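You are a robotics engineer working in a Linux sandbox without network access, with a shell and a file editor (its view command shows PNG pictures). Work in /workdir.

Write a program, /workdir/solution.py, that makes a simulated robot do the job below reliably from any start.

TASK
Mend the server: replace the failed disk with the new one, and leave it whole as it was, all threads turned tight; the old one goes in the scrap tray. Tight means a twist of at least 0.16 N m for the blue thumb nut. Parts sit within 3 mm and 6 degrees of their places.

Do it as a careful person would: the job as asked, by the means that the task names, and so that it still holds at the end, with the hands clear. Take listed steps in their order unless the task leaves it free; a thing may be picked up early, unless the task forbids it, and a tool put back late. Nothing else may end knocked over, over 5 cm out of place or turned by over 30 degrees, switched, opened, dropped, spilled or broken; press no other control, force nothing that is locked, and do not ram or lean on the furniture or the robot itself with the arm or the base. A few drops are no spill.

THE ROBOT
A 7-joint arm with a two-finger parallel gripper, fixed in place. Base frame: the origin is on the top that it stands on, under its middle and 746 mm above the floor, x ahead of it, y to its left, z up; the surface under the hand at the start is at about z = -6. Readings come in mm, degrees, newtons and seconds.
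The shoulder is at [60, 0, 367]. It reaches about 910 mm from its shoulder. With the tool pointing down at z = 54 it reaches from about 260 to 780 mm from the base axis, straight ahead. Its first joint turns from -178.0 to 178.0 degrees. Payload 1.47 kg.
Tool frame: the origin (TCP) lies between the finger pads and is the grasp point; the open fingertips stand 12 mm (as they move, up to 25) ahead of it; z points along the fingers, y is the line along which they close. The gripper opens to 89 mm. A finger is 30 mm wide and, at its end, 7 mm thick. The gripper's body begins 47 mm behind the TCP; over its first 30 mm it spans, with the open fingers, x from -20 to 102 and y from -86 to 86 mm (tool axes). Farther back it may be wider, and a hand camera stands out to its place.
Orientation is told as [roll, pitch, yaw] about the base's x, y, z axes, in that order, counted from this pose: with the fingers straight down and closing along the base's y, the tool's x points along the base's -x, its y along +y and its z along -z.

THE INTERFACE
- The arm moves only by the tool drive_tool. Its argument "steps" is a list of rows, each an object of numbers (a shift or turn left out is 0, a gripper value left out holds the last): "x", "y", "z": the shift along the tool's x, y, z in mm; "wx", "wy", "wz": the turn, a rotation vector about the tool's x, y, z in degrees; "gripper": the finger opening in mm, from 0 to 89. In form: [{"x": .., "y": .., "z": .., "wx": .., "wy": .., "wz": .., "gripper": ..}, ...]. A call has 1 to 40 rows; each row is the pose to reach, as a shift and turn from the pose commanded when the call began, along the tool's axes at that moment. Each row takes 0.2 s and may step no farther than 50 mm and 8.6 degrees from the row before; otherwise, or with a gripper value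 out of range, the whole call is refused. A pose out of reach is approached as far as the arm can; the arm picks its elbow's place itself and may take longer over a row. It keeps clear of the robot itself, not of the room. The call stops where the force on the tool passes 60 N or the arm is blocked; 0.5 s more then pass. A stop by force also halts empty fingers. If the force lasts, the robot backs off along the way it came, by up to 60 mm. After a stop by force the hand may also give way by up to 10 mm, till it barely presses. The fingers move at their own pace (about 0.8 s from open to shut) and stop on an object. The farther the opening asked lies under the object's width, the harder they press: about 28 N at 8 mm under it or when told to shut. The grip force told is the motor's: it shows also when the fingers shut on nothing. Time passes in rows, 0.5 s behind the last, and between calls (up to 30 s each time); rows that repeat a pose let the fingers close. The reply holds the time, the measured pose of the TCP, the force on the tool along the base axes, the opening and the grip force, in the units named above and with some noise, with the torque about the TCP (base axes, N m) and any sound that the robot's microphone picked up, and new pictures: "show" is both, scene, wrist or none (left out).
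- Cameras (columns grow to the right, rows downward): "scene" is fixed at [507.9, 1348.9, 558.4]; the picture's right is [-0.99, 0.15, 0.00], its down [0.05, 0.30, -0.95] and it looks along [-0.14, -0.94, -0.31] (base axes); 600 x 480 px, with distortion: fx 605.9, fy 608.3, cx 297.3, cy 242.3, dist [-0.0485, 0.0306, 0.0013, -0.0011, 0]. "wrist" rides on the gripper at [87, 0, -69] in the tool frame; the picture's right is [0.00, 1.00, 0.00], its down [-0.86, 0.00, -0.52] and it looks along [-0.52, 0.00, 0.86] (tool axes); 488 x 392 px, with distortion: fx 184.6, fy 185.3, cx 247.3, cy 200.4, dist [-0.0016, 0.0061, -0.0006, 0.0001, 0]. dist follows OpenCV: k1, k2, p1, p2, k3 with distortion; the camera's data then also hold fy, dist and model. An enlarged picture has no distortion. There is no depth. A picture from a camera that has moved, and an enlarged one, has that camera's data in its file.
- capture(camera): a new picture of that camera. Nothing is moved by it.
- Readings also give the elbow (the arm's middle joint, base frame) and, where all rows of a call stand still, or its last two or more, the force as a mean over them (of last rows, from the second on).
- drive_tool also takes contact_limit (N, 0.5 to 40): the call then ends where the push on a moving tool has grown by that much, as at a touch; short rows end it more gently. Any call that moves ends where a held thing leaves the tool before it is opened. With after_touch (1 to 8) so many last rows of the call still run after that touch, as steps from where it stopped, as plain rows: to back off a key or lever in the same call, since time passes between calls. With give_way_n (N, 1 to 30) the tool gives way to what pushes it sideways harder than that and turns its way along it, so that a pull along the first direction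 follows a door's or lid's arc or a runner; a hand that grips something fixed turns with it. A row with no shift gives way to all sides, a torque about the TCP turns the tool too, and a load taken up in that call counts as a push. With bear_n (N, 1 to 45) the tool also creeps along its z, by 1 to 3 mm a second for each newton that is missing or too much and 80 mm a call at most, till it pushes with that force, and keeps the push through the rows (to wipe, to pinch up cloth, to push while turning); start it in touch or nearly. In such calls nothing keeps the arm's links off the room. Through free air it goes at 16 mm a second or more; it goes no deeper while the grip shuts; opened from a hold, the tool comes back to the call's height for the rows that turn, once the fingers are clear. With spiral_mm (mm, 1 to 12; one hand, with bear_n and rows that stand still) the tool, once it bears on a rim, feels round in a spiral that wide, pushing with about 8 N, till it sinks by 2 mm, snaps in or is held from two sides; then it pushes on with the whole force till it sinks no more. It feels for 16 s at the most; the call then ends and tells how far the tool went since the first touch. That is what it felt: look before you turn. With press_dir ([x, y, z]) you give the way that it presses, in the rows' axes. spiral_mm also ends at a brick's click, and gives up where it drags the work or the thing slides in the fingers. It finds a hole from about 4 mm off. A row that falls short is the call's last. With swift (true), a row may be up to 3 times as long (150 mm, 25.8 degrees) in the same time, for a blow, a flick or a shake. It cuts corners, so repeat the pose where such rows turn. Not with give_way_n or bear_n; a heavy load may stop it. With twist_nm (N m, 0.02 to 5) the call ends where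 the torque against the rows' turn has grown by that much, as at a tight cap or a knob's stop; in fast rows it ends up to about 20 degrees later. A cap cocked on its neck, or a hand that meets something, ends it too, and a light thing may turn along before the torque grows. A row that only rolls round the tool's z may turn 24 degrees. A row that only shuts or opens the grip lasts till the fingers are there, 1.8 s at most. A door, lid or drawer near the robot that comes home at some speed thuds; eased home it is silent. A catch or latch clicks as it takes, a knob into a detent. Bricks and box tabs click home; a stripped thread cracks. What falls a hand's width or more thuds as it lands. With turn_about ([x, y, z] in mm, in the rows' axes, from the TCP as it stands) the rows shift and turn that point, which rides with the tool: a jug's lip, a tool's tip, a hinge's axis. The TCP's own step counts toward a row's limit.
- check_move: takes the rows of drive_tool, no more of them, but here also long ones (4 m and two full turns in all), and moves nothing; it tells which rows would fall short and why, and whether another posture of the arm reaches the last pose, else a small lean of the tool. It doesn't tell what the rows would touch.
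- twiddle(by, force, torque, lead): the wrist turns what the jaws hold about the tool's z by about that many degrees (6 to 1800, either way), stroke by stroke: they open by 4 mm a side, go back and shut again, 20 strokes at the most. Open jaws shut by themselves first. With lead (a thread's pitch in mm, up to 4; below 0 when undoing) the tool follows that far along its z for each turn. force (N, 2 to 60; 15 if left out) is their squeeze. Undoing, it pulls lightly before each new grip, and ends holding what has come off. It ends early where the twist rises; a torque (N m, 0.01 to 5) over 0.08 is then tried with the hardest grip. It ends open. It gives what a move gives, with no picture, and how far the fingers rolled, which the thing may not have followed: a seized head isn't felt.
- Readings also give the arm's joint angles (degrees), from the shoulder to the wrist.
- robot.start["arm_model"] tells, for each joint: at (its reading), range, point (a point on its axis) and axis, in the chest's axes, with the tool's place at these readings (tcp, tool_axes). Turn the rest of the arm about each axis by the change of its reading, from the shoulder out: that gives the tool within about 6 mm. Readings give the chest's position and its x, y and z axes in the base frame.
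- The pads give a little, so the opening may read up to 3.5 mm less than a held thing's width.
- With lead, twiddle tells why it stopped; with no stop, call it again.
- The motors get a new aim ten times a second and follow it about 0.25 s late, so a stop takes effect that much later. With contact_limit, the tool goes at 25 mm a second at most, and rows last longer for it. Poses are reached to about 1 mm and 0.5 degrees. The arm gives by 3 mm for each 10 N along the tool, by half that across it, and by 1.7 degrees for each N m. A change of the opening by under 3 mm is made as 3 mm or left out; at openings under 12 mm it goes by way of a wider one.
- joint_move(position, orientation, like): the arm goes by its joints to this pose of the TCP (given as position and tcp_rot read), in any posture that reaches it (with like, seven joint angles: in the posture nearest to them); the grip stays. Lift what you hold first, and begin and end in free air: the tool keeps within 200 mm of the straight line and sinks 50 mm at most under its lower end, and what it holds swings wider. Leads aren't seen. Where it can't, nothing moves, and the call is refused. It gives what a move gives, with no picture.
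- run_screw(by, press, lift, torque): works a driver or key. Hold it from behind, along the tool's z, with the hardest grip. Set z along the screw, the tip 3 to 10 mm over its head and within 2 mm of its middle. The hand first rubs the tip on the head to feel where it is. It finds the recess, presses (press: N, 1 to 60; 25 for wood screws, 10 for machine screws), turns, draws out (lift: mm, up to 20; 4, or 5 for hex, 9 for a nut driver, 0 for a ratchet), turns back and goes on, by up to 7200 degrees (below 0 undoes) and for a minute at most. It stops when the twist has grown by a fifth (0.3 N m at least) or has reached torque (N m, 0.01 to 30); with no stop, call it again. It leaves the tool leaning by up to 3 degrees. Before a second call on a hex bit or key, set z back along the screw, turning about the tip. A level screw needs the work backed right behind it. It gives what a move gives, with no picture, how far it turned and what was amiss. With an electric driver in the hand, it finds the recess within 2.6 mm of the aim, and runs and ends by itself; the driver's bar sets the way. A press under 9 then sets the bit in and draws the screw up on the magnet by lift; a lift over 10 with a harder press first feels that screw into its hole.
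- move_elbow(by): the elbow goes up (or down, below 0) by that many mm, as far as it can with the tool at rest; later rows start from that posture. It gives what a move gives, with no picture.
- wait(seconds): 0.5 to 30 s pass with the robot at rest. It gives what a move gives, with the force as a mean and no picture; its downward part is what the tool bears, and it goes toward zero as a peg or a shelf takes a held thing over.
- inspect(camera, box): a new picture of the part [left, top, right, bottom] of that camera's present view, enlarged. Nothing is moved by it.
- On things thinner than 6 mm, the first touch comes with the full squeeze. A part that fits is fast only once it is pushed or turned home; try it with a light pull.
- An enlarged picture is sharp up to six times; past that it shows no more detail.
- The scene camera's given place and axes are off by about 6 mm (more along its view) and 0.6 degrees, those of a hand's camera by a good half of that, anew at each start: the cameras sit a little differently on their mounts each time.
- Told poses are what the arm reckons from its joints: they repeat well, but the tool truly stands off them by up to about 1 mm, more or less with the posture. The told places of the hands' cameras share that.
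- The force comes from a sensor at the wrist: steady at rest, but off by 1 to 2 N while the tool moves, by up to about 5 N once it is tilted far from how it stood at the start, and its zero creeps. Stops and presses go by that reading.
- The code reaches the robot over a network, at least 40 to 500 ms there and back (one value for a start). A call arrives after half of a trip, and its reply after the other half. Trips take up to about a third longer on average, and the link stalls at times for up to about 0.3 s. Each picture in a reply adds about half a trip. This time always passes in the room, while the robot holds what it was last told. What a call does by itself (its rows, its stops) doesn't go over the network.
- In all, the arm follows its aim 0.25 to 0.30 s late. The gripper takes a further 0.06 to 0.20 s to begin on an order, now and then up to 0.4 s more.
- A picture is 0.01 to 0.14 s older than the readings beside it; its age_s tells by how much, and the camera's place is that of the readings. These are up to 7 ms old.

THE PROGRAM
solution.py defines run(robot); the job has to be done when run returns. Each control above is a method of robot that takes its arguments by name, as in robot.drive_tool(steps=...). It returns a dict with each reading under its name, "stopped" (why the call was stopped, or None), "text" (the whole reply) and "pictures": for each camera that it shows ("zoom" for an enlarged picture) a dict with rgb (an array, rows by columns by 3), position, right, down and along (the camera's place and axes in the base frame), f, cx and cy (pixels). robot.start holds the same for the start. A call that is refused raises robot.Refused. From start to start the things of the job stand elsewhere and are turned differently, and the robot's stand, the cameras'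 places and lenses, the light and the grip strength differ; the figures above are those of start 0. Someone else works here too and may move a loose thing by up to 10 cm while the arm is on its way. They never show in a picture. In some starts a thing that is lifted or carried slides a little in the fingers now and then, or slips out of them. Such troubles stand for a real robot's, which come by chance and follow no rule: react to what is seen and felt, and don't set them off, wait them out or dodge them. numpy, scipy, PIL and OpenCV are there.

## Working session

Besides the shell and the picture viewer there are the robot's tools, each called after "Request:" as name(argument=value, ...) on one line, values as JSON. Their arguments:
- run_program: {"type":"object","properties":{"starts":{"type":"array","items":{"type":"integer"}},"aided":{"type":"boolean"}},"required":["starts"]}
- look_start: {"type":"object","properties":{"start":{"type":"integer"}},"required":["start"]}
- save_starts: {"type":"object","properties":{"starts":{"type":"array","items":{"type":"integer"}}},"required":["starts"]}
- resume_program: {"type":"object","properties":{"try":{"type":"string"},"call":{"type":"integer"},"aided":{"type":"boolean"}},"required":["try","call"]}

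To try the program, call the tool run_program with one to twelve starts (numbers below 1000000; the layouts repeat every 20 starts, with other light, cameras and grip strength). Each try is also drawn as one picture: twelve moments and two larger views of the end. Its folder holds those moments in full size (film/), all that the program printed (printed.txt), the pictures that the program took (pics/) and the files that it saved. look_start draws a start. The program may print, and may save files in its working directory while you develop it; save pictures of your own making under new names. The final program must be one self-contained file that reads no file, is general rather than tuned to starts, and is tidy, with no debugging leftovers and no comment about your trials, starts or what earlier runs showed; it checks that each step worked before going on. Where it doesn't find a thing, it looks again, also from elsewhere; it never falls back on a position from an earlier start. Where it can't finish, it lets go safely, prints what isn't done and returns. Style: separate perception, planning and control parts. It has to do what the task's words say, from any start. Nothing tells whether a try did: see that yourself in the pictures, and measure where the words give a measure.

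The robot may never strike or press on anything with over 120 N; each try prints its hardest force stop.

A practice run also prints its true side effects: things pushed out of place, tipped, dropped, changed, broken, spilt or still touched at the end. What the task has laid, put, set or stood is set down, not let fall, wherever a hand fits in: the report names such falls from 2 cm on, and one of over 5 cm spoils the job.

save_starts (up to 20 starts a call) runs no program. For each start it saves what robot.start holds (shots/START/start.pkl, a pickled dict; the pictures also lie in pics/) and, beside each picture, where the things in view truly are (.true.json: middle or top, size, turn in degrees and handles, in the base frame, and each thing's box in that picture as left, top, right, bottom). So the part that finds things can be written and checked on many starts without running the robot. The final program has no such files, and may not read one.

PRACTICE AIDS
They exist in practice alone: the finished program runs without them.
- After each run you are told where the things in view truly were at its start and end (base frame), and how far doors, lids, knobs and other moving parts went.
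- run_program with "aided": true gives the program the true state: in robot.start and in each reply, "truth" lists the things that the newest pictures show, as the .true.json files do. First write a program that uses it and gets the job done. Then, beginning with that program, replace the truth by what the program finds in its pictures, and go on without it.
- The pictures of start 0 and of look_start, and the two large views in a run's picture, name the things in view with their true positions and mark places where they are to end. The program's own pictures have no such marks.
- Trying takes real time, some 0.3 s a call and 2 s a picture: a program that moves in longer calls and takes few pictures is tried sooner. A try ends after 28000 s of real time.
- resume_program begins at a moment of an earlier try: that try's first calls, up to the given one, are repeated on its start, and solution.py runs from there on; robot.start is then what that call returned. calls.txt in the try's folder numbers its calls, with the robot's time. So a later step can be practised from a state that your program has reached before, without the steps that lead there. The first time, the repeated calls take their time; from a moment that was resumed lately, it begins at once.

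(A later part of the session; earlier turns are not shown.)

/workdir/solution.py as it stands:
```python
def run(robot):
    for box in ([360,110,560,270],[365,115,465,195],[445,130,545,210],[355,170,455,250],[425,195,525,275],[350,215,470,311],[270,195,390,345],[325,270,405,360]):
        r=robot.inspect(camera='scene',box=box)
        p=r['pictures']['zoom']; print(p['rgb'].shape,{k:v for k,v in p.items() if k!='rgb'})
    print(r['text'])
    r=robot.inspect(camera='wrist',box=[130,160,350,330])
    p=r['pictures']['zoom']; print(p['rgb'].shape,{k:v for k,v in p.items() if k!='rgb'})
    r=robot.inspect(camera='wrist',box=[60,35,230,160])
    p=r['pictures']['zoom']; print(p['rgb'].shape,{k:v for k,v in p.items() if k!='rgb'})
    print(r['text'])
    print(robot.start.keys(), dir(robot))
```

Request:
run_program(starts=[1], aided=true)

```text
start 1: the program ran to its end; ended at 1 s after 10 calls; force stops 0; side effects: none; picture: runs/003_start1/film.png
truly, at the start (base frame, mm): silver hood middle [400.0, -339.0, 122.0], turned -77.0 degrees; new disk middle [415.0, -489.0, 52.0], turned -77.0 degrees; blue thumb nut middle [386.0, -282.0, 153.0], turned -77.0 degrees; blue thumb nut middle [413.0, -395.0, 153.0], turned -77.0 degrees; scrap tray top [449.0, -589.0, 2.0], turned -77.0 degrees; server leaflet middle [668.0, -217.0, 124.0], turned -81.0 degrees; server case middle [400.0, -339.0, 78.0], turned -77.0 degrees; small green work tray middle [409.0, -337.0, 9.0], turned -77.0 degrees
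truly, at the end (base frame, mm): silver hood middle [400.0, -339.0, 122.0], turned -77.0 degrees; new disk middle [415.0, -489.0, 52.0], turned -77.0 degrees; blue thumb nut middle [386.0, -282.0, 153.0], turned -77.0 degrees; blue thumb nut middle [413.0, -395.0, 153.0], turned -77.0 degrees; scrap tray top [449.0, -589.0, 2.0], turned -77.0 degrees; server leaflet middle [668.0, -217.0, 124.0], turned -81.0 degrees; server case middle [400.0, -339.0, 78.0], turned -77.0 degrees; small green work tray middle [409.0, -337.0, 9.0], turned -77.0 degrees
8.3,   487.2]), 'right': array([ 0.9676, -0.2525,  0.    ]), 'down': array([-0.102 , -0.3908, -0.9148]), 'along': array([ 0.231 ,  0.8852, -0.4039]), 'f': 3183.0, 'cx': -343.9, 'cy': 432.2, 'age_s': 0.127}
(479, 600, 3) {'position': array([  152.2, -1138.3,   487.2]), 'right': array([ 0.9676, -0.2525,  0.    ]), 'down': array([-0.102 , -0.3908, -0.9148]), 'along': array([ 0.231 ,  0.8852, -0.4039]), 'f': 3151.8, 'cx': -754.9, 'cy': 283.3, 'age_s': 0.127}
(479, 600, 3) {'position': array([  152.2, -1138.3,   487.2]), 'right': array([ 0.9676, -0.2525,  0.    ]), 'down': array([-0.102 , -0.3908, -0.9148]), 'along': array([ 0.231 ,  0.8852, -0.4039]), 'f': 2651.7, 'cx': -261.4, 'cy': 136.9, 'age_s': 0.104}
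(479, 600, 3) {'position': array([  152.2, -1138.3,   487.2]), 'right': array([ 0.9676, -0.2525,  0.    ]), 'down': array([-0.102 , -0.3908, -0.9148]), 'along': array([ 0.231 ,  0.8852, -0.4039]), 'f': 1710.5, 'cx': 194.7, 'cy': 150.9, 'age_s': 0.128}
(479, 600, 3) {'position': array([  152.2, -1138.3,   487.2]), 'right': array([ 0.9676, -0.2525,  0.    ]), 'down': array([-0.102 , -0.3908, -0.9148]), 'along': array([ 0.231 ,  0.8852, -0.4039]), 'f': 2844.4, 'cx': -61.2, 'cy': -146.8, 'age_s': 0.128}
5.32 times; it has an f, cx and cy of its own
(392, 488, 3) {'position': array([ 378.6, -198.2,  433.7]), 'right': array([-7.0e-04,  1.0e+00,  1.2e-03]), 'down': array([0.8551, 0.    , 0.5186]), 'along': array([ 0.5186,  0.0013, -0.8551]), 'f': 409.5, 'cx': 260.1, 'cy': 97.2, 'age_s': 0.11}
(392, 488, 3) {'position': array([ 378.6, -198.3,  433.7]), 'right': array([-8.0e-04,  1.0e+00,  1.3e-03]), 'down': array([8.551e-01, 1.000e-04, 5.186e-01]), 'along': array([ 0.5186,  0.0014, -0.8551]), 'f': 533.0, 'cx': 537.8, 'cy': 490.2, 'age_s': 0.12}
2.89 times; it has an f, cx and cy of its own
dict_keys(['stopped', 'text', 'time_s', 'position', 'tcp_rot', 'force', 'torque', 'grip_width', 'finger_force', 'joint angles', 'elbow', 'chest position', 'chest axes', 'truth', 'pictures', 'arm_model']) ['Refused', '__class__', '__copy__', '__deepcopy__', '__delattr__', '__dict__', '__dir__', '__doc__', '__eq__', '__firstlineno__', '__format__', '__ge__', '__getattr__', '__getattribute__', '__getstate__', '__gt__', '__hash__', '__init__', '__init_subclass__', '__le__', '__lt__', '__module__', '__ne__', '__new__', '__reduce__', '__reduce_ex__', '__repr__', '__setattr__', '__sizeof__', '__static_attributes__', '__str__', '__subclasshook__', '__weakref__', '_answer', '_n', 'start']
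```

View /workdir/pics/m_scene1.png

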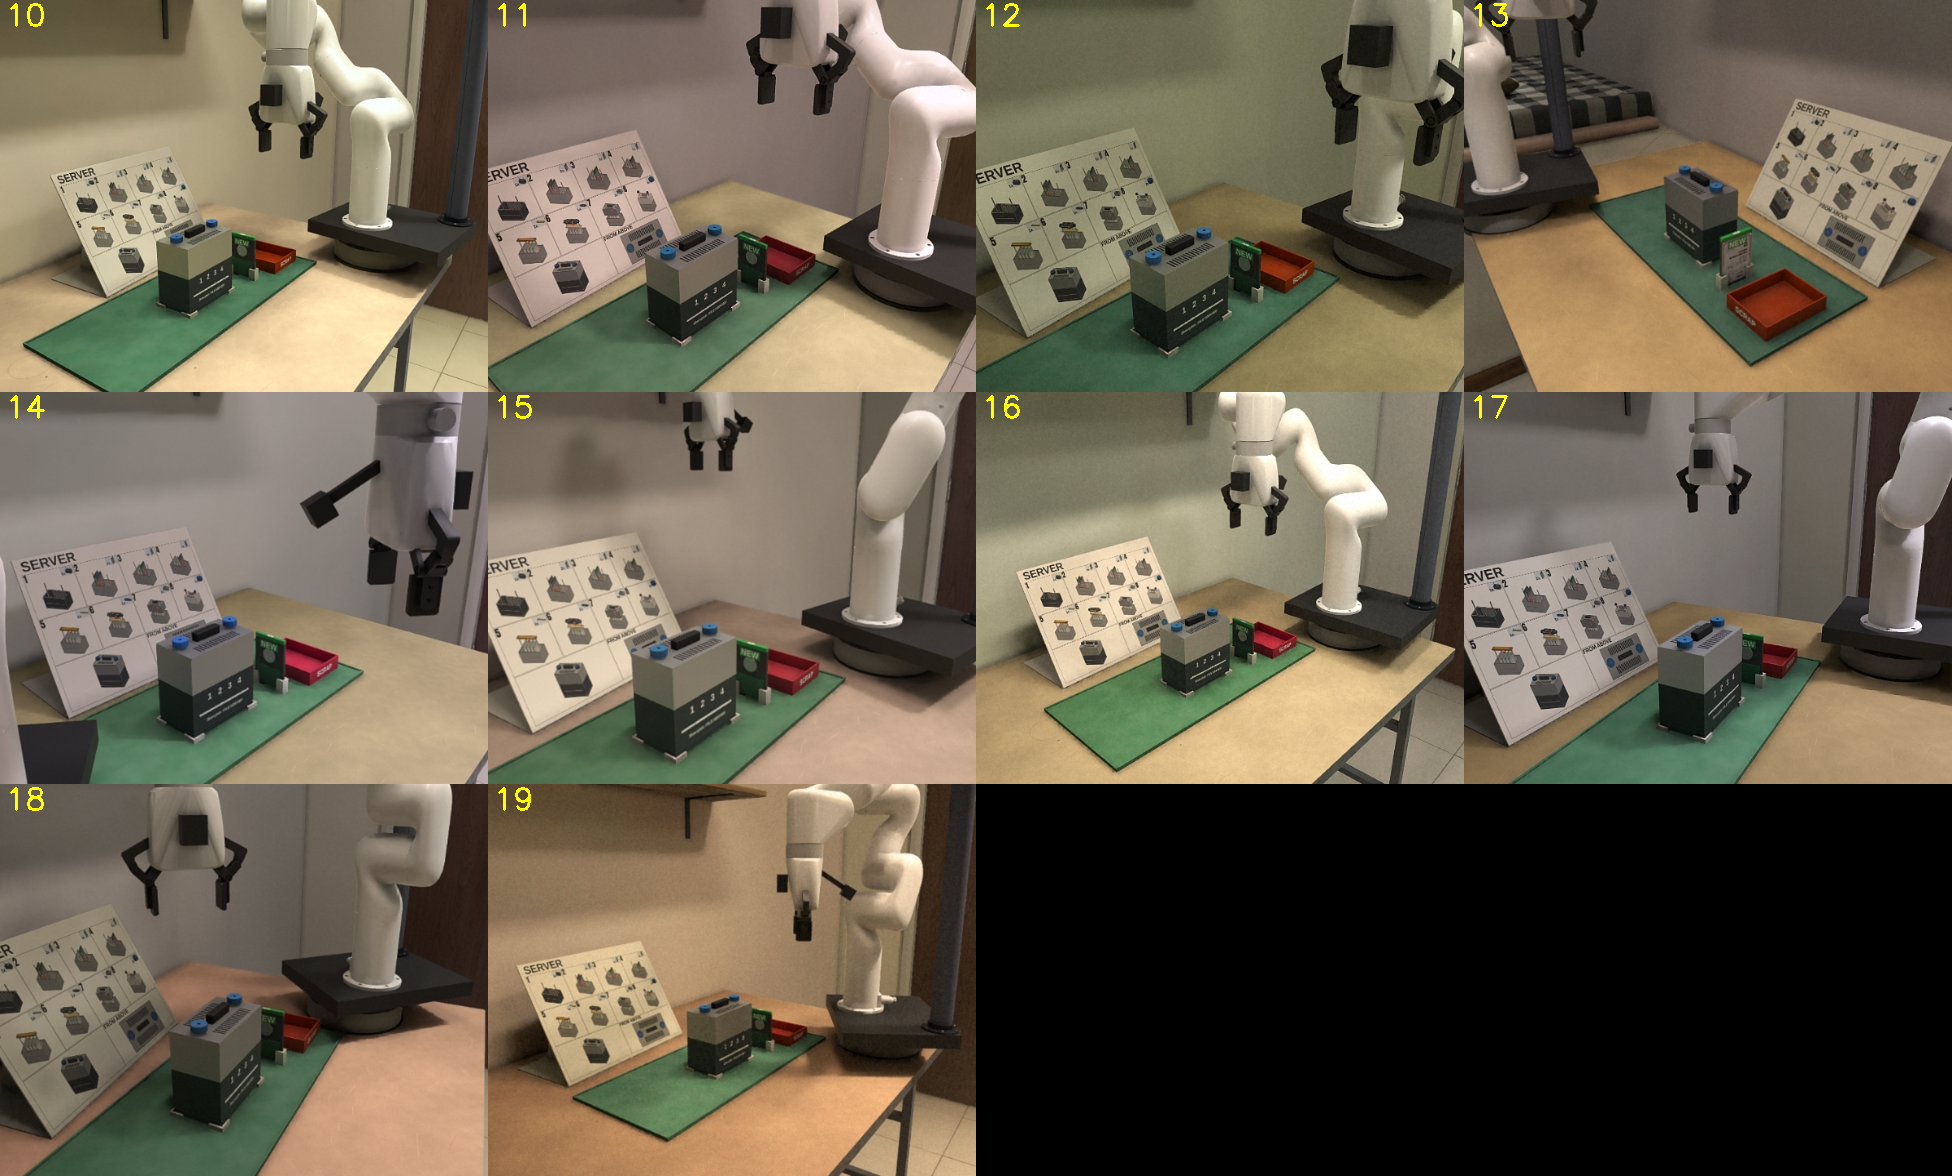

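```bash
cd /workdir; ls -R runs/003_start1; cat runs/003_start1/calls.txt; python3 -c "
import cv2,glob,numpy as np
f=sorted(glob.glob('runs/003_start1/pics/*zoom.png'));print(f)
ims=[cv2.resize(cv2.imread(x),(600,480)) for x in f]
cv2.imwrite('pics/a.png',np.vstack([np.hstack(ims[0:3]),np.hstack(ims[3:6]),np.hstack(ims[6:9])]))"
```

```text
runs/003_start1:
calls.txt
film
film.png
pics
printed.txt
solution.py

runs/003_start1/film:
00_0s.png
01_0s.png
02_0s.png
03_0s.png
04_0s.png
05_0s.png
06_1s.png
07_1s.png
08_1s.png
09_1s.png
10_1s.png
11_1s.png

runs/003_start1/pics:
000_scene.json
000_scene.png
000_wrist.json
000_wrist.png
001_zoom.json
001_zoom.png
002_zoom.json
002_zoom.png
003_zoom.json
003_zoom.png
004_zoom.json
004_zoom.png
005_zoom.json
005_zoom.png
006_zoom.json
006_zoom.png
007_zoom.json
007_zoom.png
008_zoom.json
008_zoom.png
009_zoom.json
009_zoom.png
010_zoom.json
010_zoom.png
1 0.1 s inspect
2 0.1 s inspect
3 0.2 s inspect
4 0.4 s inspect
5 0.5 s inspect
6 0.6 s inspect
7 0.7 s inspect
8 0.8 s inspect
9 0.9 s inspect
10 1.0 s inspect
['runs/003_start1/pics/001_zoom.png', 'runs/003_start1/pics/002_zoom.png', 'runs/003_start1/pics/003_zoom.png', 'runs/003_start1/pics/004_zoom.png', 'runs/003_start1/pics/005_zoom.png', 'runs/003_start1/pics/006_zoom.png', 'runs/003_start1/pics/007_zoom.png', 'runs/003_start1/pics/008_zoom.png', 'runs/003_start1/pics/009_zoom.png', 'runs/003_start1/pics/010_zoom.png']
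```

View /workdir/pics/a.png

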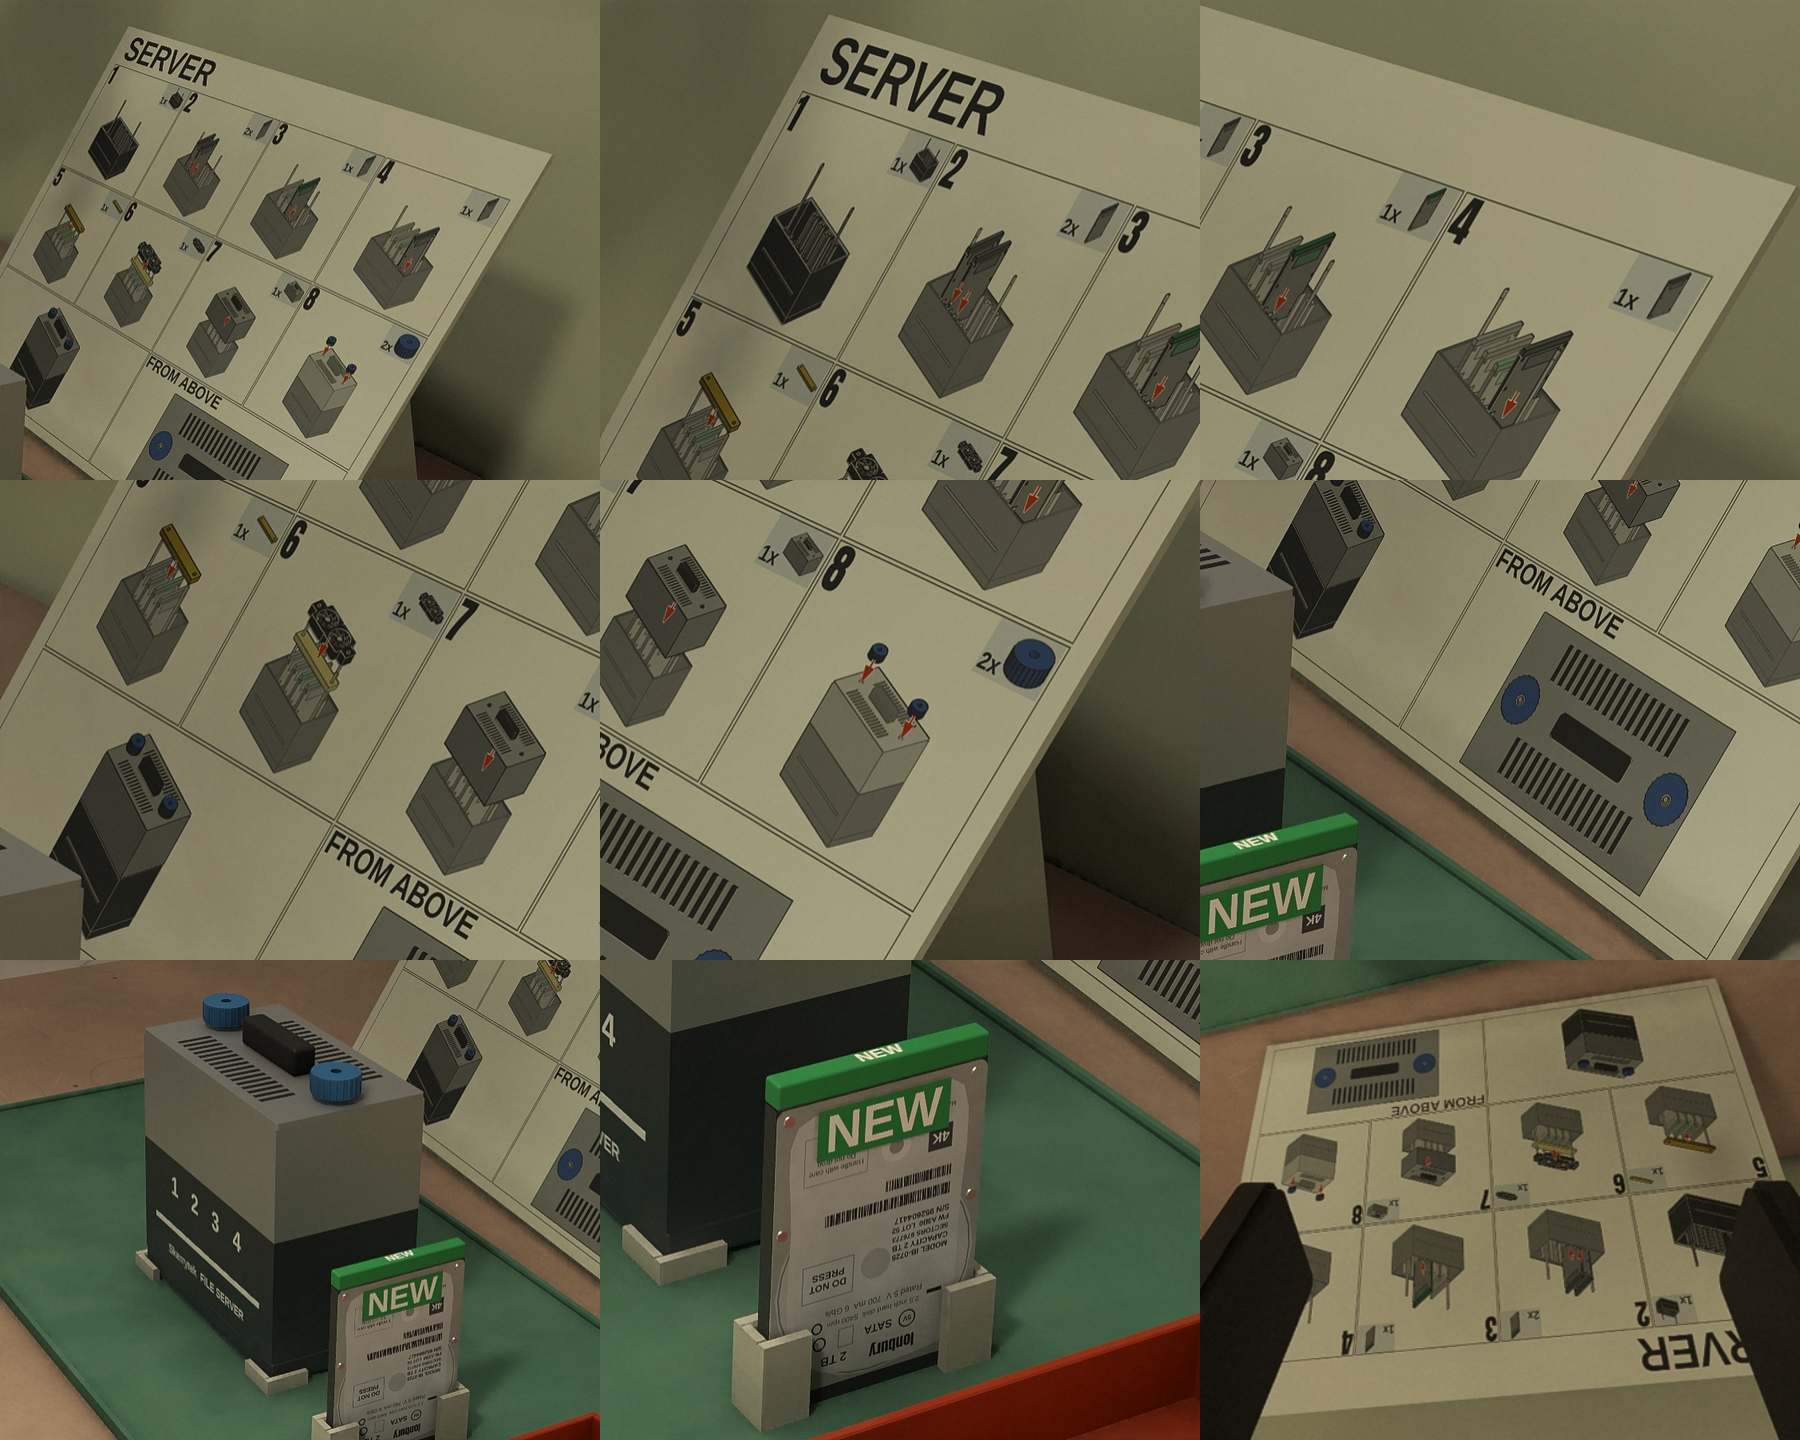

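```bash
cd /workdir; mkdir -p dev; cat > dev/base.py <<'E'
import numpy as np, cv2, pickle, os, time
from scipy.spatial.transform import Rotation as Rot
R0=np.diag([-1.,1.,-1.])
def Rz(d): return Rot.from_euler('z',d,degrees=True).as_matrix()
def rot_of(r): return Rot.from_euler('xyz',r['tcp_rot'],degrees=True).as_matrix()@R0
class X:
    def __init__(s,robot):
        s.r=robot; s.last=robot.start; s.log=[]
    def call(s,name,quiet=False,**k):
        r=getattr(s.r,name)(**k)
        if 'position' in r: s.last=r
        if not quiet:
            t=r['text'].split('\n')
            t=[l for l in t if not l.startswith(('elbow','chest','truth'))]
            print(name,{a:b for a,b in k.items() if a!='steps'},'|',' | '.join(t)[:900])
        return r
    @property
    def p(s): return np.array(s.last['position'],float)
    @property
    def R(s): return rot_of(s.last)
    def move(s,p,R=None,grip=None,step=40,quiet=True,hold=0,**k):
        for _ in range(10):
            Rc=s.R; R_=Rc if R is None else R
            d=Rc.T@(np.array(p,float)-s.p); w=Rot.from_matrix(Rc.T@R_).as_rotvec(degrees=True)
            n=int(max(1,np.ceil(np.linalg.norm(d)/step),np.ceil(np.linalg.norm(w)/8)))
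            rows=[dict(zip(['x','y','z','wx','wy','wz'],map(float,np.r_[d,w]*(i+1)/n))) for i in range(min(n,40-hold))]
            rows+=[dict(rows[-1]) for _ in range(hold)]
            if grip is not None:
                for q in rows:q['gripper']=grip
            r=s.call('drive_tool',quiet=quiet and True,steps=rows,**k)
            if r['stopped'] and quiet: print('STOP',r['stopped'],r['position'],r['force'])
            if n<=40-hold or r['stopped']: return r
    def grip(s,w,quiet=False): return s.call('drive_tool',quiet=quiet,steps=[{'gripper':w}])
    def snap(s,name,cam='wrist',box=None):
        r=s.r.capture(camera=cam) if box is None else s.r.inspect(camera=cam,box=[int(b) for b in box])
        pic=list(r['pictures'].values())[0]
        pickle.dump(dict(pic=pic,p=s.p,R=s.R,truth=r.get('truth'),grip=s.last['grip_width']),open(name+'.pkl','wb'))
        cv2.imwrite(name+'.png',pic['rgb'][:,:,::-1]); return r
    def setcase(s,c,yaw): s.c=np.array(c,float); s.yaw=yaw
    def W(s,q): return s.c+Rz(s.yaw)@np.array(q,float)
    def L(s,p): return Rz(s.yaw).T@(np.array(p,float)-s.c)
    def T(s,camdir,tilt=0):
        # tool down, camera side towards case-frame angle camdir
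        return Rz(s.yaw+camdir+180)@R0@Rot.from_euler('y',tilt,degrees=True).as_matrix()
    def truth(s,r):
        T=r['truth']; T=T['things'] if isinstance(T,dict) else T
        for t in T: print('   ',t['name'],s.L(t.get('centre',t.get('top'))).round(1),t['size'],(t['yaw']-s.yaw+180)%360-180,t.get('tilt'),{k:v for k,v in t.items() if k not in('name','centre','top','size','yaw','tilt','box')})
E
cat > dev/mk.sh <<'E'
#!/bin/bash
# usage: mk.sh script  -> solution.py = base + script
cat /workdir/dev/base.py $1 > /workdir/solution.py
E
chmod +x dev/mk.sh
cat > dev/e1.py <<'E'
def run(robot):
    print(os.getcwd(), os.listdir('.'), os.path.exists('/workdir/dev/base.py'))
    x=X(robot); x.setcase([400,-339,-2],-77)
    print(robot.start['truth'])
    x.move(x.W([-59,130,300]),x.T(-90),quiet=False)
    x.snap('leaf')
    for i,b in enumerate([[150,100,250,180],[240,100,340,180],[150,170,250,250],[240,170,340,250]]): x.snap(f'leaf{i}',box=b)
    x.move(x.W([0,0,260]),x.T(-90),quiet=False)
    r=x.snap('top'); x.truth(r)
    x.move(x.W([0,30,260]),x.T(-90,25),quiet=False)
    r=x.snap('top2'); x.truth(r)
    x.move(x.W([-58,0,200]),x.T(-90),quiet=False)
    r=x.snap('nut'); x.snap('nutz',box=[200,150,300,230])
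    x.move(x.W([-58,0,157]),x.T(-90),grip=45,quiet=False)
    x.snap('nut2');x.snap('nut2z',box=[180,200,310,300])
    x.snap('s',cam='scene',box=[270,130,390,270])
    r=x.call('twiddle',by=-720,force=20,lead=-1.0)
    r=x.snap('nut3');x.truth(r)
E
dev/mk.sh dev/e1.py
```

```text
(no output)
```

Request:
run_program(starts=[1], aided=true)

```text
start 1: the program ran to its end; ended at 13 s after 19 calls; force stops 0; side effects: nas nut is still touched; picture: runs/004_start1/film.png
truly, at the start (base frame, mm): silver hood middle [400.0, -339.0, 122.0], turned -77.0 degrees; new disk middle [415.0, -489.0, 52.0], turned -77.0 degrees; blue thumb nut middle [386.0, -282.0, 153.0], turned -77.0 degrees; blue thumb nut middle [413.0, -395.0, 153.0], turned -77.0 degrees; scrap tray top [449.0, -589.0, 2.0], turned -77.0 degrees; server leaflet middle [668.0, -217.0, 124.0], turned -81.0 degrees; server case middle [400.0, -339.0, 78.0], turned -77.0 degrees; small green work tray middle [409.0, -337.0, 9.0], turned -77.0 degrees
truly, at the end (base frame, mm): silver hood middle [401.0, -338.0, 122.0], turned -77.0 degrees; new disk middle [415.0, -489.0, 52.0], turned -77.0 degrees; blue thumb nut middle [387.0, -283.0, 153.0], turned -92.0 degrees; blue thumb nut middle [413.0, -396.0, 153.0], turned -77.0 degrees; scrap tray top [449.0, -589.0, 2.0], turned -77.0 degrees; server case middle [400.0, -340.0, 78.0], turned -77.0 degrees; small green work tray middle [409.0, -337.0, 9.0], turned -77.0 degrees; server leaflet middle [668.0, -217.0, 124.0], turned -81.0 degrees; scrap tray middle [449.0, -589.0, 13.0], turned -77.0 degrees
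8.7  -0.8 155. ] [25.0, 25.0, 14.0] 0.0 0 {'foot_top_z': [146.0, 160.0]}
    blue thumb nut [5.75e+01 1.00e-01 1.55e+02] [25.0, 25.0, 14.0] 0.0 0 {'foot_top_z': [146.0, 160.0]}
    scrap tray [254.6  -8.5   4. ] [98.0, 132.0] 0.0 None {}
    server case [ 0.  0. 80.] [148.0, 86.0, 160.0] 0.0 0 {'foot_top_z': [-2.0, 158.0]}
    small green work tray [ 0.1  9.2 11. ] [660.0, 280.0, 34.0] 0.0 0 {'foot_top_z': [-8.0, 26.0]}
    server leaflet [-58.6 288.6 126. ] [420.0, 193.0, 265.0] -4.0 0 {'foot_top_z': [-8.0, 257.0]}
    scrap tray [254.6  -8.5  15. ] [106.0, 140.0, 30.0] 0.0 0 {'foot_top_z': [-2.0, 28.0]}
drive_tool {} | time_s: 7.9 | position: [387.6, -281.4, 197.4] | tcp_rot: [-0.1, 0.0, 13.5] | force: [-0.2, 0.1, -0.1] | torque: [-0.01, -0.03, 0.0] | grip_width: 88.8 | finger_force: 0.1 | joint angles: [-40.2, 4.4, -0.5, 135.3, 0.0, 40.2, 125.8] | joints allow a turn about the tool's z of: [50.0, -300.0]
drive_tool {} | time_s: 11.0 | position: [390.7, -288.3, 171.0] | tcp_rot: [0.3, -0.3, 12.6] | force: [-1.6, 1.4, 5.5] | torque: [-0.03, -0.02, 0.04] | grip_width: 44.8 | finger_force: 15.1 | joint angles: [-40.1, 9.1, -1.1, 134.6, 1.0, 36.4, 125.4] | joints allow a turn about the tool's z of: [50.0, -310.0] | stopped in row 2: the held thing left the tool; the commanded pose is now the measured one
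twiddle {'by': -720, 'force': 20, 'lead': -1.0} | time_s: 12.7 | position: [390.8, -278.0, 171.7] | tcp_rot: [1.2, 0.0, 13.0] | force: [-3.4, 7.9, 5.8] | torque: [0.14, 0.09, -0.03] | grip_width: 23.5 | finger_force: 21.2 | joint angles: [-39.6, 8.4, -0.7, 135.2, 1.3, 37.4, 125.6] | fingers rolled: 0.0 | strokes: 0 | stopped: the grip shut on nothing
    silver hood [ -0.7   1.2 124. ] [148.0, 86.0, 81.0] 0.0 0 {'foot_top_z': [82.0, 163.0]}
    new disk [149.5 -19.1  54. ] [7.0, 70.0, 108.0] 0.0 0 {'foot_top_z': [-2.0, 106.0]}
    blue thumb nut [-5.75e+01 -1.00e-01  1.55e+02] [25.0, 25.0, 14.0] -15.0 0 {'foot_top_z': [146.0, 160.0]}
    blue thumb nut [ 58.5  -0.2 155. ] [25.0, 25.0, 14.0] 0.0 0 {'foot_top_z': [146.0, 160.0]}
    scrap tray [254.6  -8.5   4. ] [98.0, 132.0] 0.0 None {}
    server case [ 1.  -0.2 80. ] [148.0, 86.0, 160.0] 0.0 0 {'foot_top_z': [-2.0, 158.0]}
    small green work tray [ 0.1  9.2 11. ] [660.0, 280.0, 34.0] 0.0 0 {'foot_top_z': [-8.0, 26.0]}
    server leaflet [-58.6 288.6 126. ] [420.0, 193.0, 265.0] -4.0 0 {'foot_top_z': [-8.0, 257.0]}
    scrap tray [254.6  -8.5  15. ] [106.0, 140.0, 30.0] 0.0 0 {'foot_top_z': [-2.0, 28.0]}
```

```bash
cd /workdir; ls runs/004_start1; head -c 300 runs/004_start1/printed.txt; echo; grep drive_tool runs/004_start1/printed.txt; cat > dev/mont.py <<'E'
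import cv2,sys,numpy as np
# mont.py ncols width files...
n=int(sys.argv[1]);w=int(sys.argv[2]);fs=sys.argv[3:]
ims=[]
for f in fs:
    im=cv2.imread(f); im=cv2.resize(im,(w,int(w*0.8)),interpolation=cv2.INTER_AREA if im.shape[1]>w else cv2.INTER_CUBIC)
    cv2.putText(im,f.split('/')[-1][:-4],(4,16),0,0.55,(0,255,255),1,cv2.LINE_AA); ims.append(im)
while len(ims)%n: ims.append(np.zeros_like(ims[0]))
cv2.imwrite('/workdir/pics/a.png',np.vstack([np.hstack(ims[i:i+n]) for i in range(0,len(ims),n)]))
E
cd runs/004_start1; python3 ../../dev/mont.py 4 488 leaf.png leaf?.png top.png top2.png nut.png nutz.png nut2.png nut2z.png s.png
```

```text
calls.txt
film
film.png
leaf.pkl
leaf.png
leaf0.pkl
leaf0.png
leaf1.pkl
leaf1.png
leaf2.pkl
leaf2.png
leaf3.pkl
leaf3.png
nut.pkl
nut.png
nut2.pkl
nut2.png
nut2z.pkl
nut2z.png
nut3.pkl
nut3.png
nutz.pkl
nutz.png
pics
printed.txt
s.pkl
s.png
solution.py
top.pkl
top.png
top2.pkl
top2.png
/workdir/runs/004_start1 ['.link', 'solution.py', 'printed.txt', 'pics'] True
[{'name': 'silver hood', 'centre': [400.0, -339.0, 122.0], 'size': [148.0, 86.0, 81.0], 'yaw': -77.0, 'tilt': 0, 'foot_top_z': [82.0, 163.0]}, {'name': 'new disk', 'centre': [415.0, -489.0, 52.0], 'size': [7.0, 70.0, 108.0
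drive_tool {} | time_s: 2.0 | position: [513.6, -253.0, 299.3] | tcp_rot: [0.1, -0.1, 13.1] | force: [0.2, 0.1, -0.3] | torque: [-0.01, 0.03, 0.0] | grip_width: 88.8 | finger_force: 0.0 | joint angles: [-34.9, 10.9, 6.2, 108.3, -1.1, 60.9, 138.5] | joints allow a turn about the tool's z of: [40.0, -320.0]
drive_tool {} | time_s: 4.7 | position: [400.2, -337.5, 257.6] | tcp_rot: [-0.2, 0.2, 12.7] | force: [0.1, 0.0, 0.0] | torque: [0.0, 0.01, -0.01] | grip_width: 88.8 | finger_force: 0.1 | joint angles: [-43.2, 6.3, -1.5, 121.4, -0.2, 52.2, 122.7] | joints allow a turn about the tool's z of: [50.0, -300.0]
drive_tool {} | time_s: 6.3 | position: [428.4, -333.6, 258.2] | tcp_rot: [0.1, 24.9, 12.9] | force: [0.6, 0.6, -0.6] | torque: [-0.1, 0.12, 0.04] | grip_width: 88.8 | finger_force: 0.1 | joint angles: [-33.1, 22.1, -1.0, 99.3, -18.0, 76.8, 139.9] | joints allow a turn about the tool's z of: [40.0, -330.0]
drive_tool {} | time_s: 7.9 | position: [387.6, -281.4, 197.4] | tcp_rot: [-0.1, 0.0, 13.5] | force: [-0.2, 0.1, -0.1] | torque: [-0.01, -0.03, 0.0] | grip_width: 88.8 | finger_force: 0.1 | joint angles: [-40.2, 4.4, -0.5, 135.3, 0.0, 40.2, 125.8] | joints allow a turn about the tool's z of: [50.0, -300.0]
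drive_tool {} | time_s: 11.0 | position: [390.7, -288.3, 171.0] | tcp_rot: [0.3, -0.3, 12.6] | force: [-1.6, 1.4, 5.5] | torque: [-0.03, -0.02, 0.04] | grip_width: 44.8 | finger_force: 15.1 | joint angles: [-40.1, 9.1, -1.1, 134.6, 1.0, 36.4, 125.4] | joints allow a turn about the tool's z of: [50.0, -310.0] | stopped in row 2: the held thing left the tool; the commanded pose is now the measured one
```

View /workdir/pics/a.png

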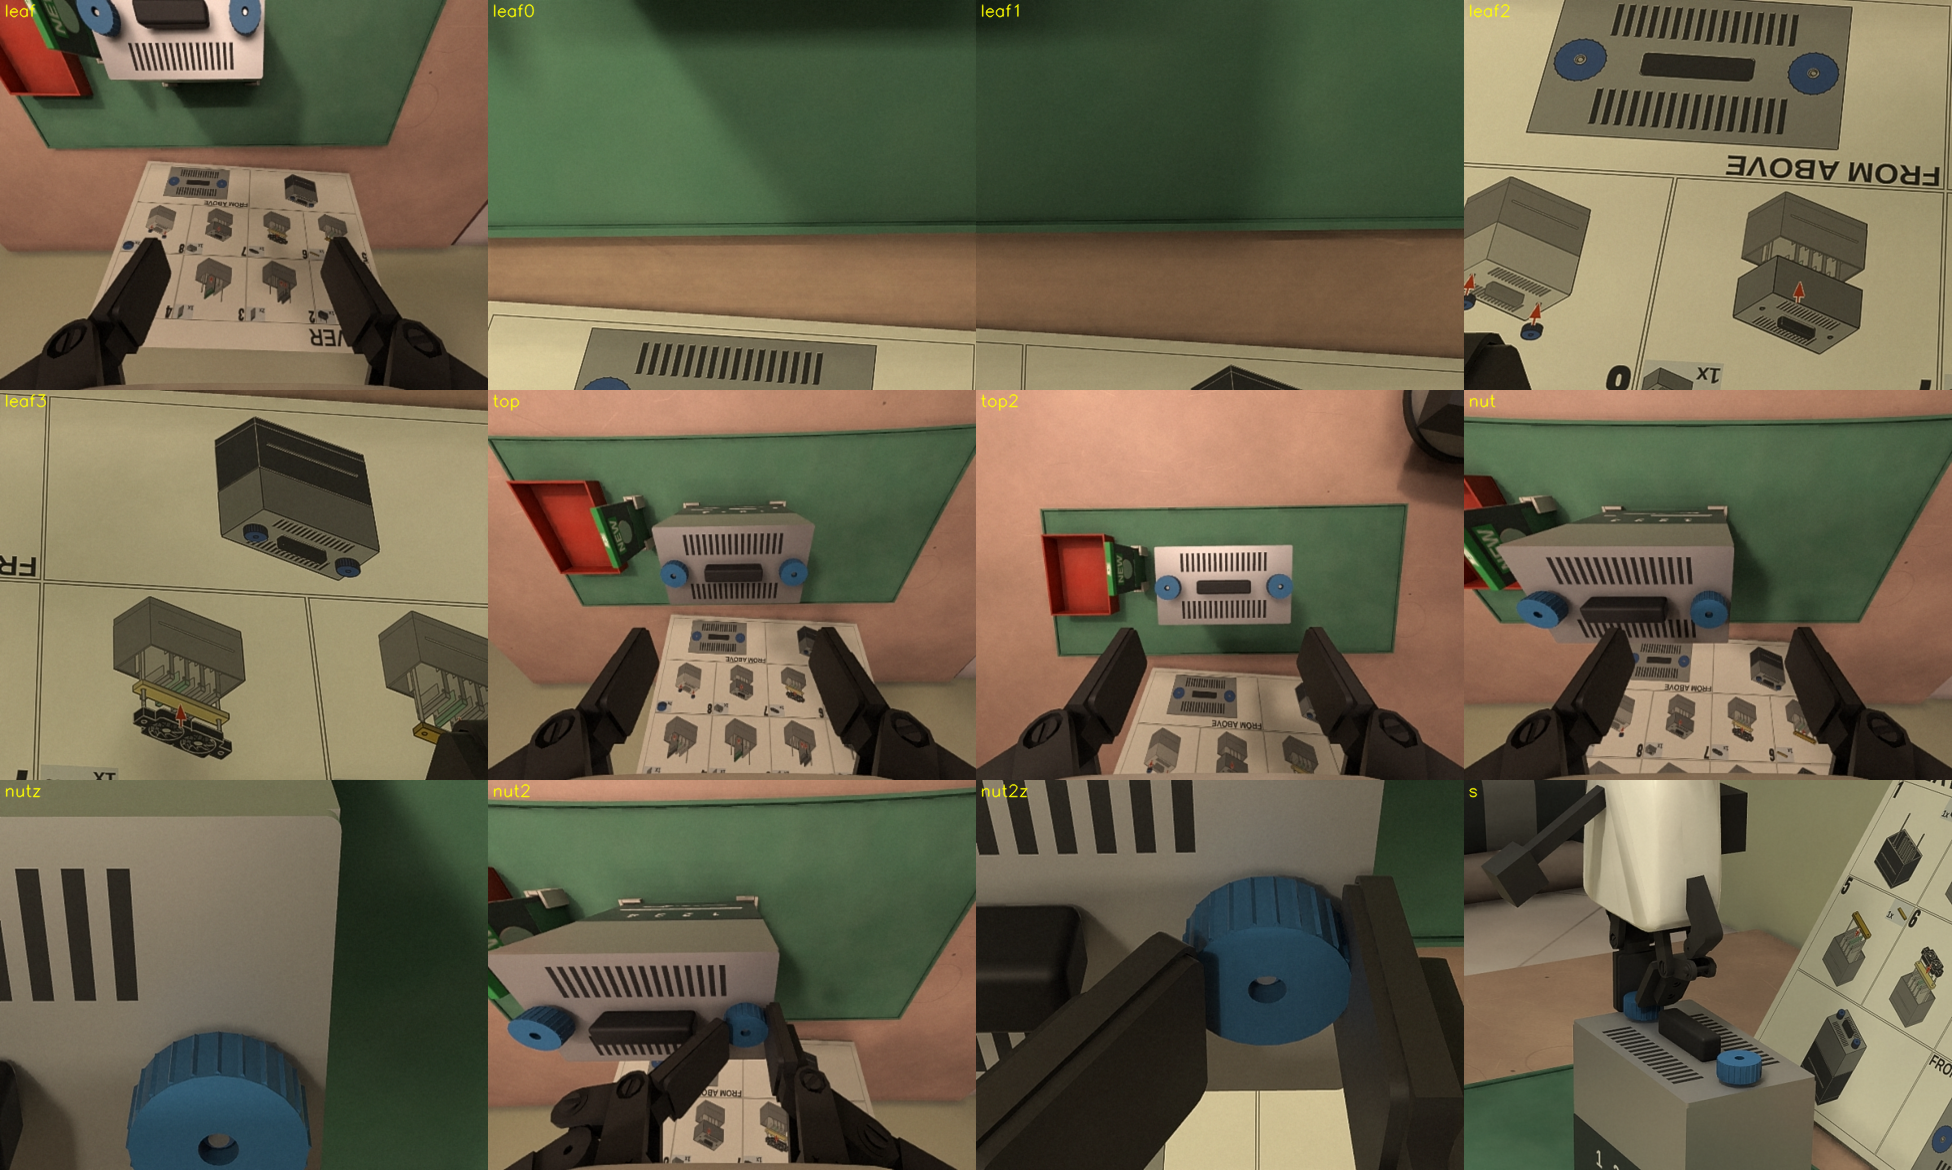

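```bash
cd /workdir; cat >> dev/base.py <<'E'
    def settle(s,p,R,tol=0.25,n=4,**k):
        for i in range(n):
            s.move(p,R,**k)
            e=np.array(p)-s.p; a=Rot.from_matrix(R@s.R.T).as_rotvec(degrees=True)
            if k.get('v'):pass
            if os.environ.get('V') or getattr(s,'v',0): print('  err',e.round(2),a.round(2),s.last['time_s'])
            if s.last['stopped'] or (np.abs(e).max()<tol and np.abs(a).max()<0.16): break
        return s.last
E
cat > dev/e2.py <<'E'
def run(robot):
    x=X(robot); x.setcase([399.8,-338.8,-2],-77); x.v=1
    x.settle(x.W([-58,0,230]),x.T(180),grip=36)
    for i in range(3): x.call('wait',seconds=0.5)
    for d in [0.2,0.2,0.2,0.2,-0.2,-0.2,-0.2,-0.2,1,1,-1,-1]:
        p=x.p; x.call('drive_tool',quiet=True,steps=[{'x':d}]); print(d,(x.R.T@(x.p-p)).round(2),x.last['tcp_rot'])
    x.settle(x.W([-58,0,200]),x.T(180))
    x.snap('a'); x.snap('az',box=[200,170,300,250])
    x.move(x.W([-58,0,165]),x.T(180),contact_limit=4,step=3,quiet=False)
    z=x.L(x.p)[2]; print('touch',x.L(x.p))
    x.settle(x.W([-58,0,z+3]),x.T(180))
    x.snap('b');x.snap('bz',box=[180,200,310,300])
    x.snap('s',cam='scene',box=[270,160,370,240])
    for i in range(6):
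        r=x.call('twiddle',by=-720,force=20,lead=-1.0)
        print(x.L(x.p))
        r=x.snap(f'c{i}',box=[180,200,310,300]);x.truth(r)
        if r and x.last['finger_force']>5: break
E
dev/mk.sh dev/e2.py
```

```text
(no output)
```

Request:
run_program(starts=[1], aided=true)

```text
start 1: the program ran to its end; ended at 155 s after 37 calls; force stops 0; side effects: none; picture: runs/005_start1/film.png
truly, at the start (base frame, mm): silver hood middle [400.0, -339.0, 122.0], turned -77.0 degrees; new disk middle [415.0, -489.0, 52.0], turned -77.0 degrees; blue thumb nut middle [386.0, -282.0, 153.0], turned -77.0 degrees; blue thumb nut middle [413.0, -395.0, 153.0], turned -77.0 degrees; scrap tray top [449.0, -589.0, 2.0], turned -77.0 degrees; server leaflet middle [668.0, -217.0, 124.0], turned -81.0 degrees; server case middle [400.0, -339.0, 78.0], turned -77.0 degrees; small green work tray middle [409.0, -337.0, 9.0], turned -77.0 degrees
truly, at the end (base frame, mm): silver hood middle [399.0, -338.0, 122.0], turned -76.0 degrees; new disk middle [415.0, -490.0, 52.0], turned -77.0 degrees; blue thumb nut middle [386.0, -282.0, 156.0], turned -139.0 degrees; blue thumb nut middle [414.0, -395.0, 153.0], turned -76.0 degrees; scrap tray top [449.0, -589.0, 2.0], turned -77.0 degrees; server case middle [400.0, -339.0, 78.0], turned -76.0 degrees; small green work tray middle [409.0, -337.0, 9.0], turned -77.0 degrees; server leaflet middle [668.0, -217.0, 124.0], turned -81.0 degrees; scrap tray middle [449.0, -589.0, 13.0], turned -77.0 degrees
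 err [ 0.15 -0.09  0.  ] [ 0.26 -0.25 -0.1 ] 29.5
twiddle {'by': -720, 'force': 20, 'lead': -1.0} | time_s: 96.0 | position: [386.3, -282.3, 176.2] | tcp_rot: [1.2, 0.7, 102.9] | force: [0.0, 0.2, 0.0] | mean force: [0.16, 0.2, 0.14] | torque: [-0.02, 0.0, 0.0] | grip_width: 87.2 | finger_force: 0.0 | joint angles: [-141.5, -42.9, 98.0, 132.0, 53.1, 55.2, -0.9] | fingers rolled: -720.0 | strokes: 5
[-58.08874789  -0.4442613  178.2       ]
    silver hood [ -1.   -0.6 124. ] [148.0, 86.0, 81.0] 1.0 0 {'foot_top_z': [82.0, 163.0]}
    new disk [150.7 -19.2  54. ] [7.0, 70.0, 108.0] 0.0 0 {'foot_top_z': [-2.0, 106.0]}
    blue thumb nut [-58.4  -0.7 157. ] [25.0, 25.0, 14.0] 1.0 0 {'foot_top_z': [148.0, 162.0]}
    blue thumb nut [ 58.    1.2 155. ] [25.0, 25.0, 14.0] 1.0 0 {'foot_top_z': [146.0, 160.0]}
    scrap tray [254.9  -8.3   4. ] [98.0, 132.0] 0.0 None {}
    server case [-0.7  0.4 80. ] [148.0, 86.0, 160.0] 1.0 0 {'foot_top_z': [-2.0, 158.0]}
    small green work tray [ 0.3  9.4 11. ] [660.0, 280.0, 34.0] 0.0 0 {'foot_top_z': [-8.0, 26.0]}
    server leaflet [-58.3 288.7 126. ] [420.0, 193.0, 265.0] -4.0 0 {'foot_top_z': [-8.0, 257.0]}
    scrap tray [254.9  -8.3  15. ] [106.0, 140.0, 30.0] 0.0 0 {'foot_top_z': [-2.0, 28.0]}
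twiddle {'by': -720, 'force': 20, 'lead': -1.0} | time_s: 155.2 | position: [386.2, -281.5, 187.8] | tcp_rot: [0.3, -1.5, -135.3] | force: [0.2, 0.4, 0.3] | mean force: [0.17, 0.23, 0.26] | torque: [-0.04, 0.03, 0.0] | grip_width: 0.0 | finger_force: 22.5 | joint angles: [-144.4, -23.7, 103.6, 134.4, 31.8, 44.2, -108.2] | fingers rolled: -301.0 | strokes: 4 | stopped: the grip shut on nothing
[-58.89073905  -0.36173747 189.8       ]
    silver hood [ -1.   -0.6 124. ] [148.0, 86.0, 81.0] 1.0 0 {'foot_top_z': [82.0, 163.0]}
    new disk [150.7 -19.2  54. ] [7.0, 70.0, 108.0] 0.0 0 {'foot_top_z': [-2.0, 106.0]}
    blue thumb nut [-58.4  -0.7 158. ] [25.0, 25.0, 14.0] -62.0 0 {'foot_top_z': [149.0, 163.0]}
    blue thumb nut [ 58.    1.2 155. ] [25.0, 25.0, 14.0] 1.0 0 {'foot_top_z': [146.0, 160.0]}
    scrap tray [254.9  -8.3   4. ] [98.0, 132.0] 0.0 None {}
    server case [ 0.2  0.1 80. ] [148.0, 86.0, 160.0] 1.0 0 {'foot_top_z': [-2.0, 158.0]}
    small green work tray [ 0.3  9.4 11. ] [660.0, 280.0, 34.0] 0.0 0 {'foot_top_z': [-8.0, 26.0]}
    server leaflet [-58.3 288.7 126. ] [420.0, 193.0, 265.0] -4.0 0 {'foot_top_z': [-8.0, 257.0]}
    scrap tray [254.9  -8.3  15. ] [106.0, 140.0, 30.0] 0.0 0 {'foot_top_z': [-2.0, 28.0]}
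```

```bash
cd /workdir; grep -v '^    ' runs/005_start1/printed.txt | cut -c1-420 | head -40; cd runs/005_start1; python3 ../../dev/mont.py 4 488 a.png az.png b.png bz.png s.png c0.png c1.png
```

```text
  err [0.75 0.91 0.6 ] [-0.15 -0.24  0.1 ] 4.6
  err [-0.15 -0.49 -0.6 ] [-0.07  0.29 -0.  ] 5.4
  err [-0.75 -0.09 -0.6 ] [ 0.28 -0.34  0.  ] 6.2
  err [ 0.55 -0.09  0.6 ] [-0.07  0.29 -0.  ] 7.0
wait {'seconds': 0.5} | time_s: 8.1 | position: [386.3, -282.2, 227.4] | tcp_rot: [0.3, 0.0, -77.0] | force: [0.0, 0.1, 0.1] | mean force: [0.05, 0.04, -0.02] | torque: [-0.01, 0.0, 0.0] | grip_width: 35.5 | finger_force: 0.1 | joint angles: [-141.1, -75.2, 78.8, 127.4, 71.8, 89.7, 167.1]
wait {'seconds': 0.5} | time_s: 9.1 | position: [386.3, -282.2, 227.4] | tcp_rot: [0.3, 0.0, -77.0] | force: [0.2, 0.1, -0.1] | mean force: [0.04, 0.06, -0.02] | torque: [-0.01, 0.03, 0.0] | grip_width: 35.5 | finger_force: 0.1 | joint angles: [-141.1, -75.2, 78.8, 127.4, 71.8, 89.7, 167.1]
wait {'seconds': 0.5} | time_s: 10.2 | position: [386.3, -282.2, 227.5] | tcp_rot: [0.3, 0.0, -77.0] | force: [0.0, 0.0, -0.1] | mean force: [0.04, 0.07, -0.02] | torque: [0.0, 0.01, 0.0] | grip_width: 35.5 | finger_force: 0.1 | joint angles: [-141.1, -75.2, 78.8, 127.4, 71.8, 89.7, 167.1]
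0.2 [ 0.  -0.   0.1] [0.3, 0.0, -77.0]
0.2 [0. 0. 0.] [0.3, 0.0, -77.0]
0.2 [0. 0. 0.] [0.3, 0.0, -77.0]
0.2 [ 1.1   0.56 -0.1 ] [0.3, 0.0, -77.0]
-0.2 [0. 0. 0.] [0.3, 0.0, -77.0]
-0.2 [0. 0. 0.] [0.3, 0.0, -77.0]
-0.2 [-0.96 -0.74  0.2 ] [0.3, 0.0, -77.0]
-0.2 [ 0.   0.  -0.1] [0.3, 0.0, -77.0]
1 [0.76 0.69 0.1 ] [0.3, 0.0, -77.0]
1 [ 1.42 -0.39 -0.  ] [0.3, -0.1, -77.0]
-1 [-1.33 -0.    0.3 ] [0.3, 0.0, -77.0]
-1 [-0.97 -0.22 -0.1 ] [0.3, 0.0, -77.0]
  err [-0.55  0.11  0.1 ] [-0.17 -0.14 -0.1 ] 20.8
  err [ 0.75 -0.09 -0.2 ] [-0.1  -0.02 -0.1 ] 21.6
  err [-0.35 -0.29 -0.1 ] [ 0.44  0.31 -0.1 ] 22.4
  err [-0.55 -0.09  0.  ] [-0.1  -0.02 -0.1 ] 23.2
drive_tool {'contact_limit': 4} | time_s: 26.2 | position: [386.6, -282.5, 171.1] | tcp_rot: [0.0, 0.2, -77.4] | force: [-0.2, 0.3, 0.6] | torque: [-0.01, -0.02, 0.01] | grip_width: 35.5 | finger_force: 0.0 | joint angles: [-141.7, -77.8, 86.4, 129.2, 78.2, 85.2, 166.7] | joints allow a turn about the tool's z of: [10.0, -360.0] | stopped in row 11: the force on the tool changed by as much as was asked; the commanded
touch [-57.82638856  -0.1969405  173.1       ]
  err [ 0.55  0.21 -0.2 ] [-0.19 -0.05 -0.1 ] 27.1
  err [ 0.25  0.01 -0.1 ] [ 0.26 -0.25 -0.1 ] 27.9
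  err [ 0.15 -0.09  0.  ] [-0.09  0.39 -0.1 ] 28.7
  err [ 0.15 -0.09  0.  ] [ 0.26 -0.25 -0.1 ] 29.5
twiddle {'by': -720, 'force': 20, 'lead': -1.0} | time_s: 96.0 | position: [386.3, -282.3, 176.2] | tcp_rot: [1.2, 0.7, 102.9] | force: [0.0, 0.2, 0.0] | mean force: [0.16, 0.2, 0.14] | torque: [-0.02, 0.0, 0.0] | grip_width: 87.2 | finger_force: 0.0 | joint angles: [-141.5, -42.9, 98.0, 132.0, 53.1, 55.2, -0.9] | fingers rolled: -720.0 | strokes: 5
[-58.08874789  -0.4442613  178.2       ]
twiddle {'by': -720, 'force': 20, 'lead': -1.0} | time_s: 155.2 | position: [386.2, -281.5, 187.8] | tcp_rot: [0.3, -1.5, -135.3] | force: [0.2, 0.4, 0.3] | mean force: [0.17, 0.23, 0.26] | torque: [-0.04, 0.03, 0.0] | grip_width: 0.0 | finger_force: 22.5 | joint angles: [-144.4, -23.7, 103.6, 134.4, 31.8, 44.2, -108.2] | fingers rolled: -301.0 | strokes: 4 | stopped: the grip shut on nothing
[-58.89073905  -0.36173747 189.8       ]
```

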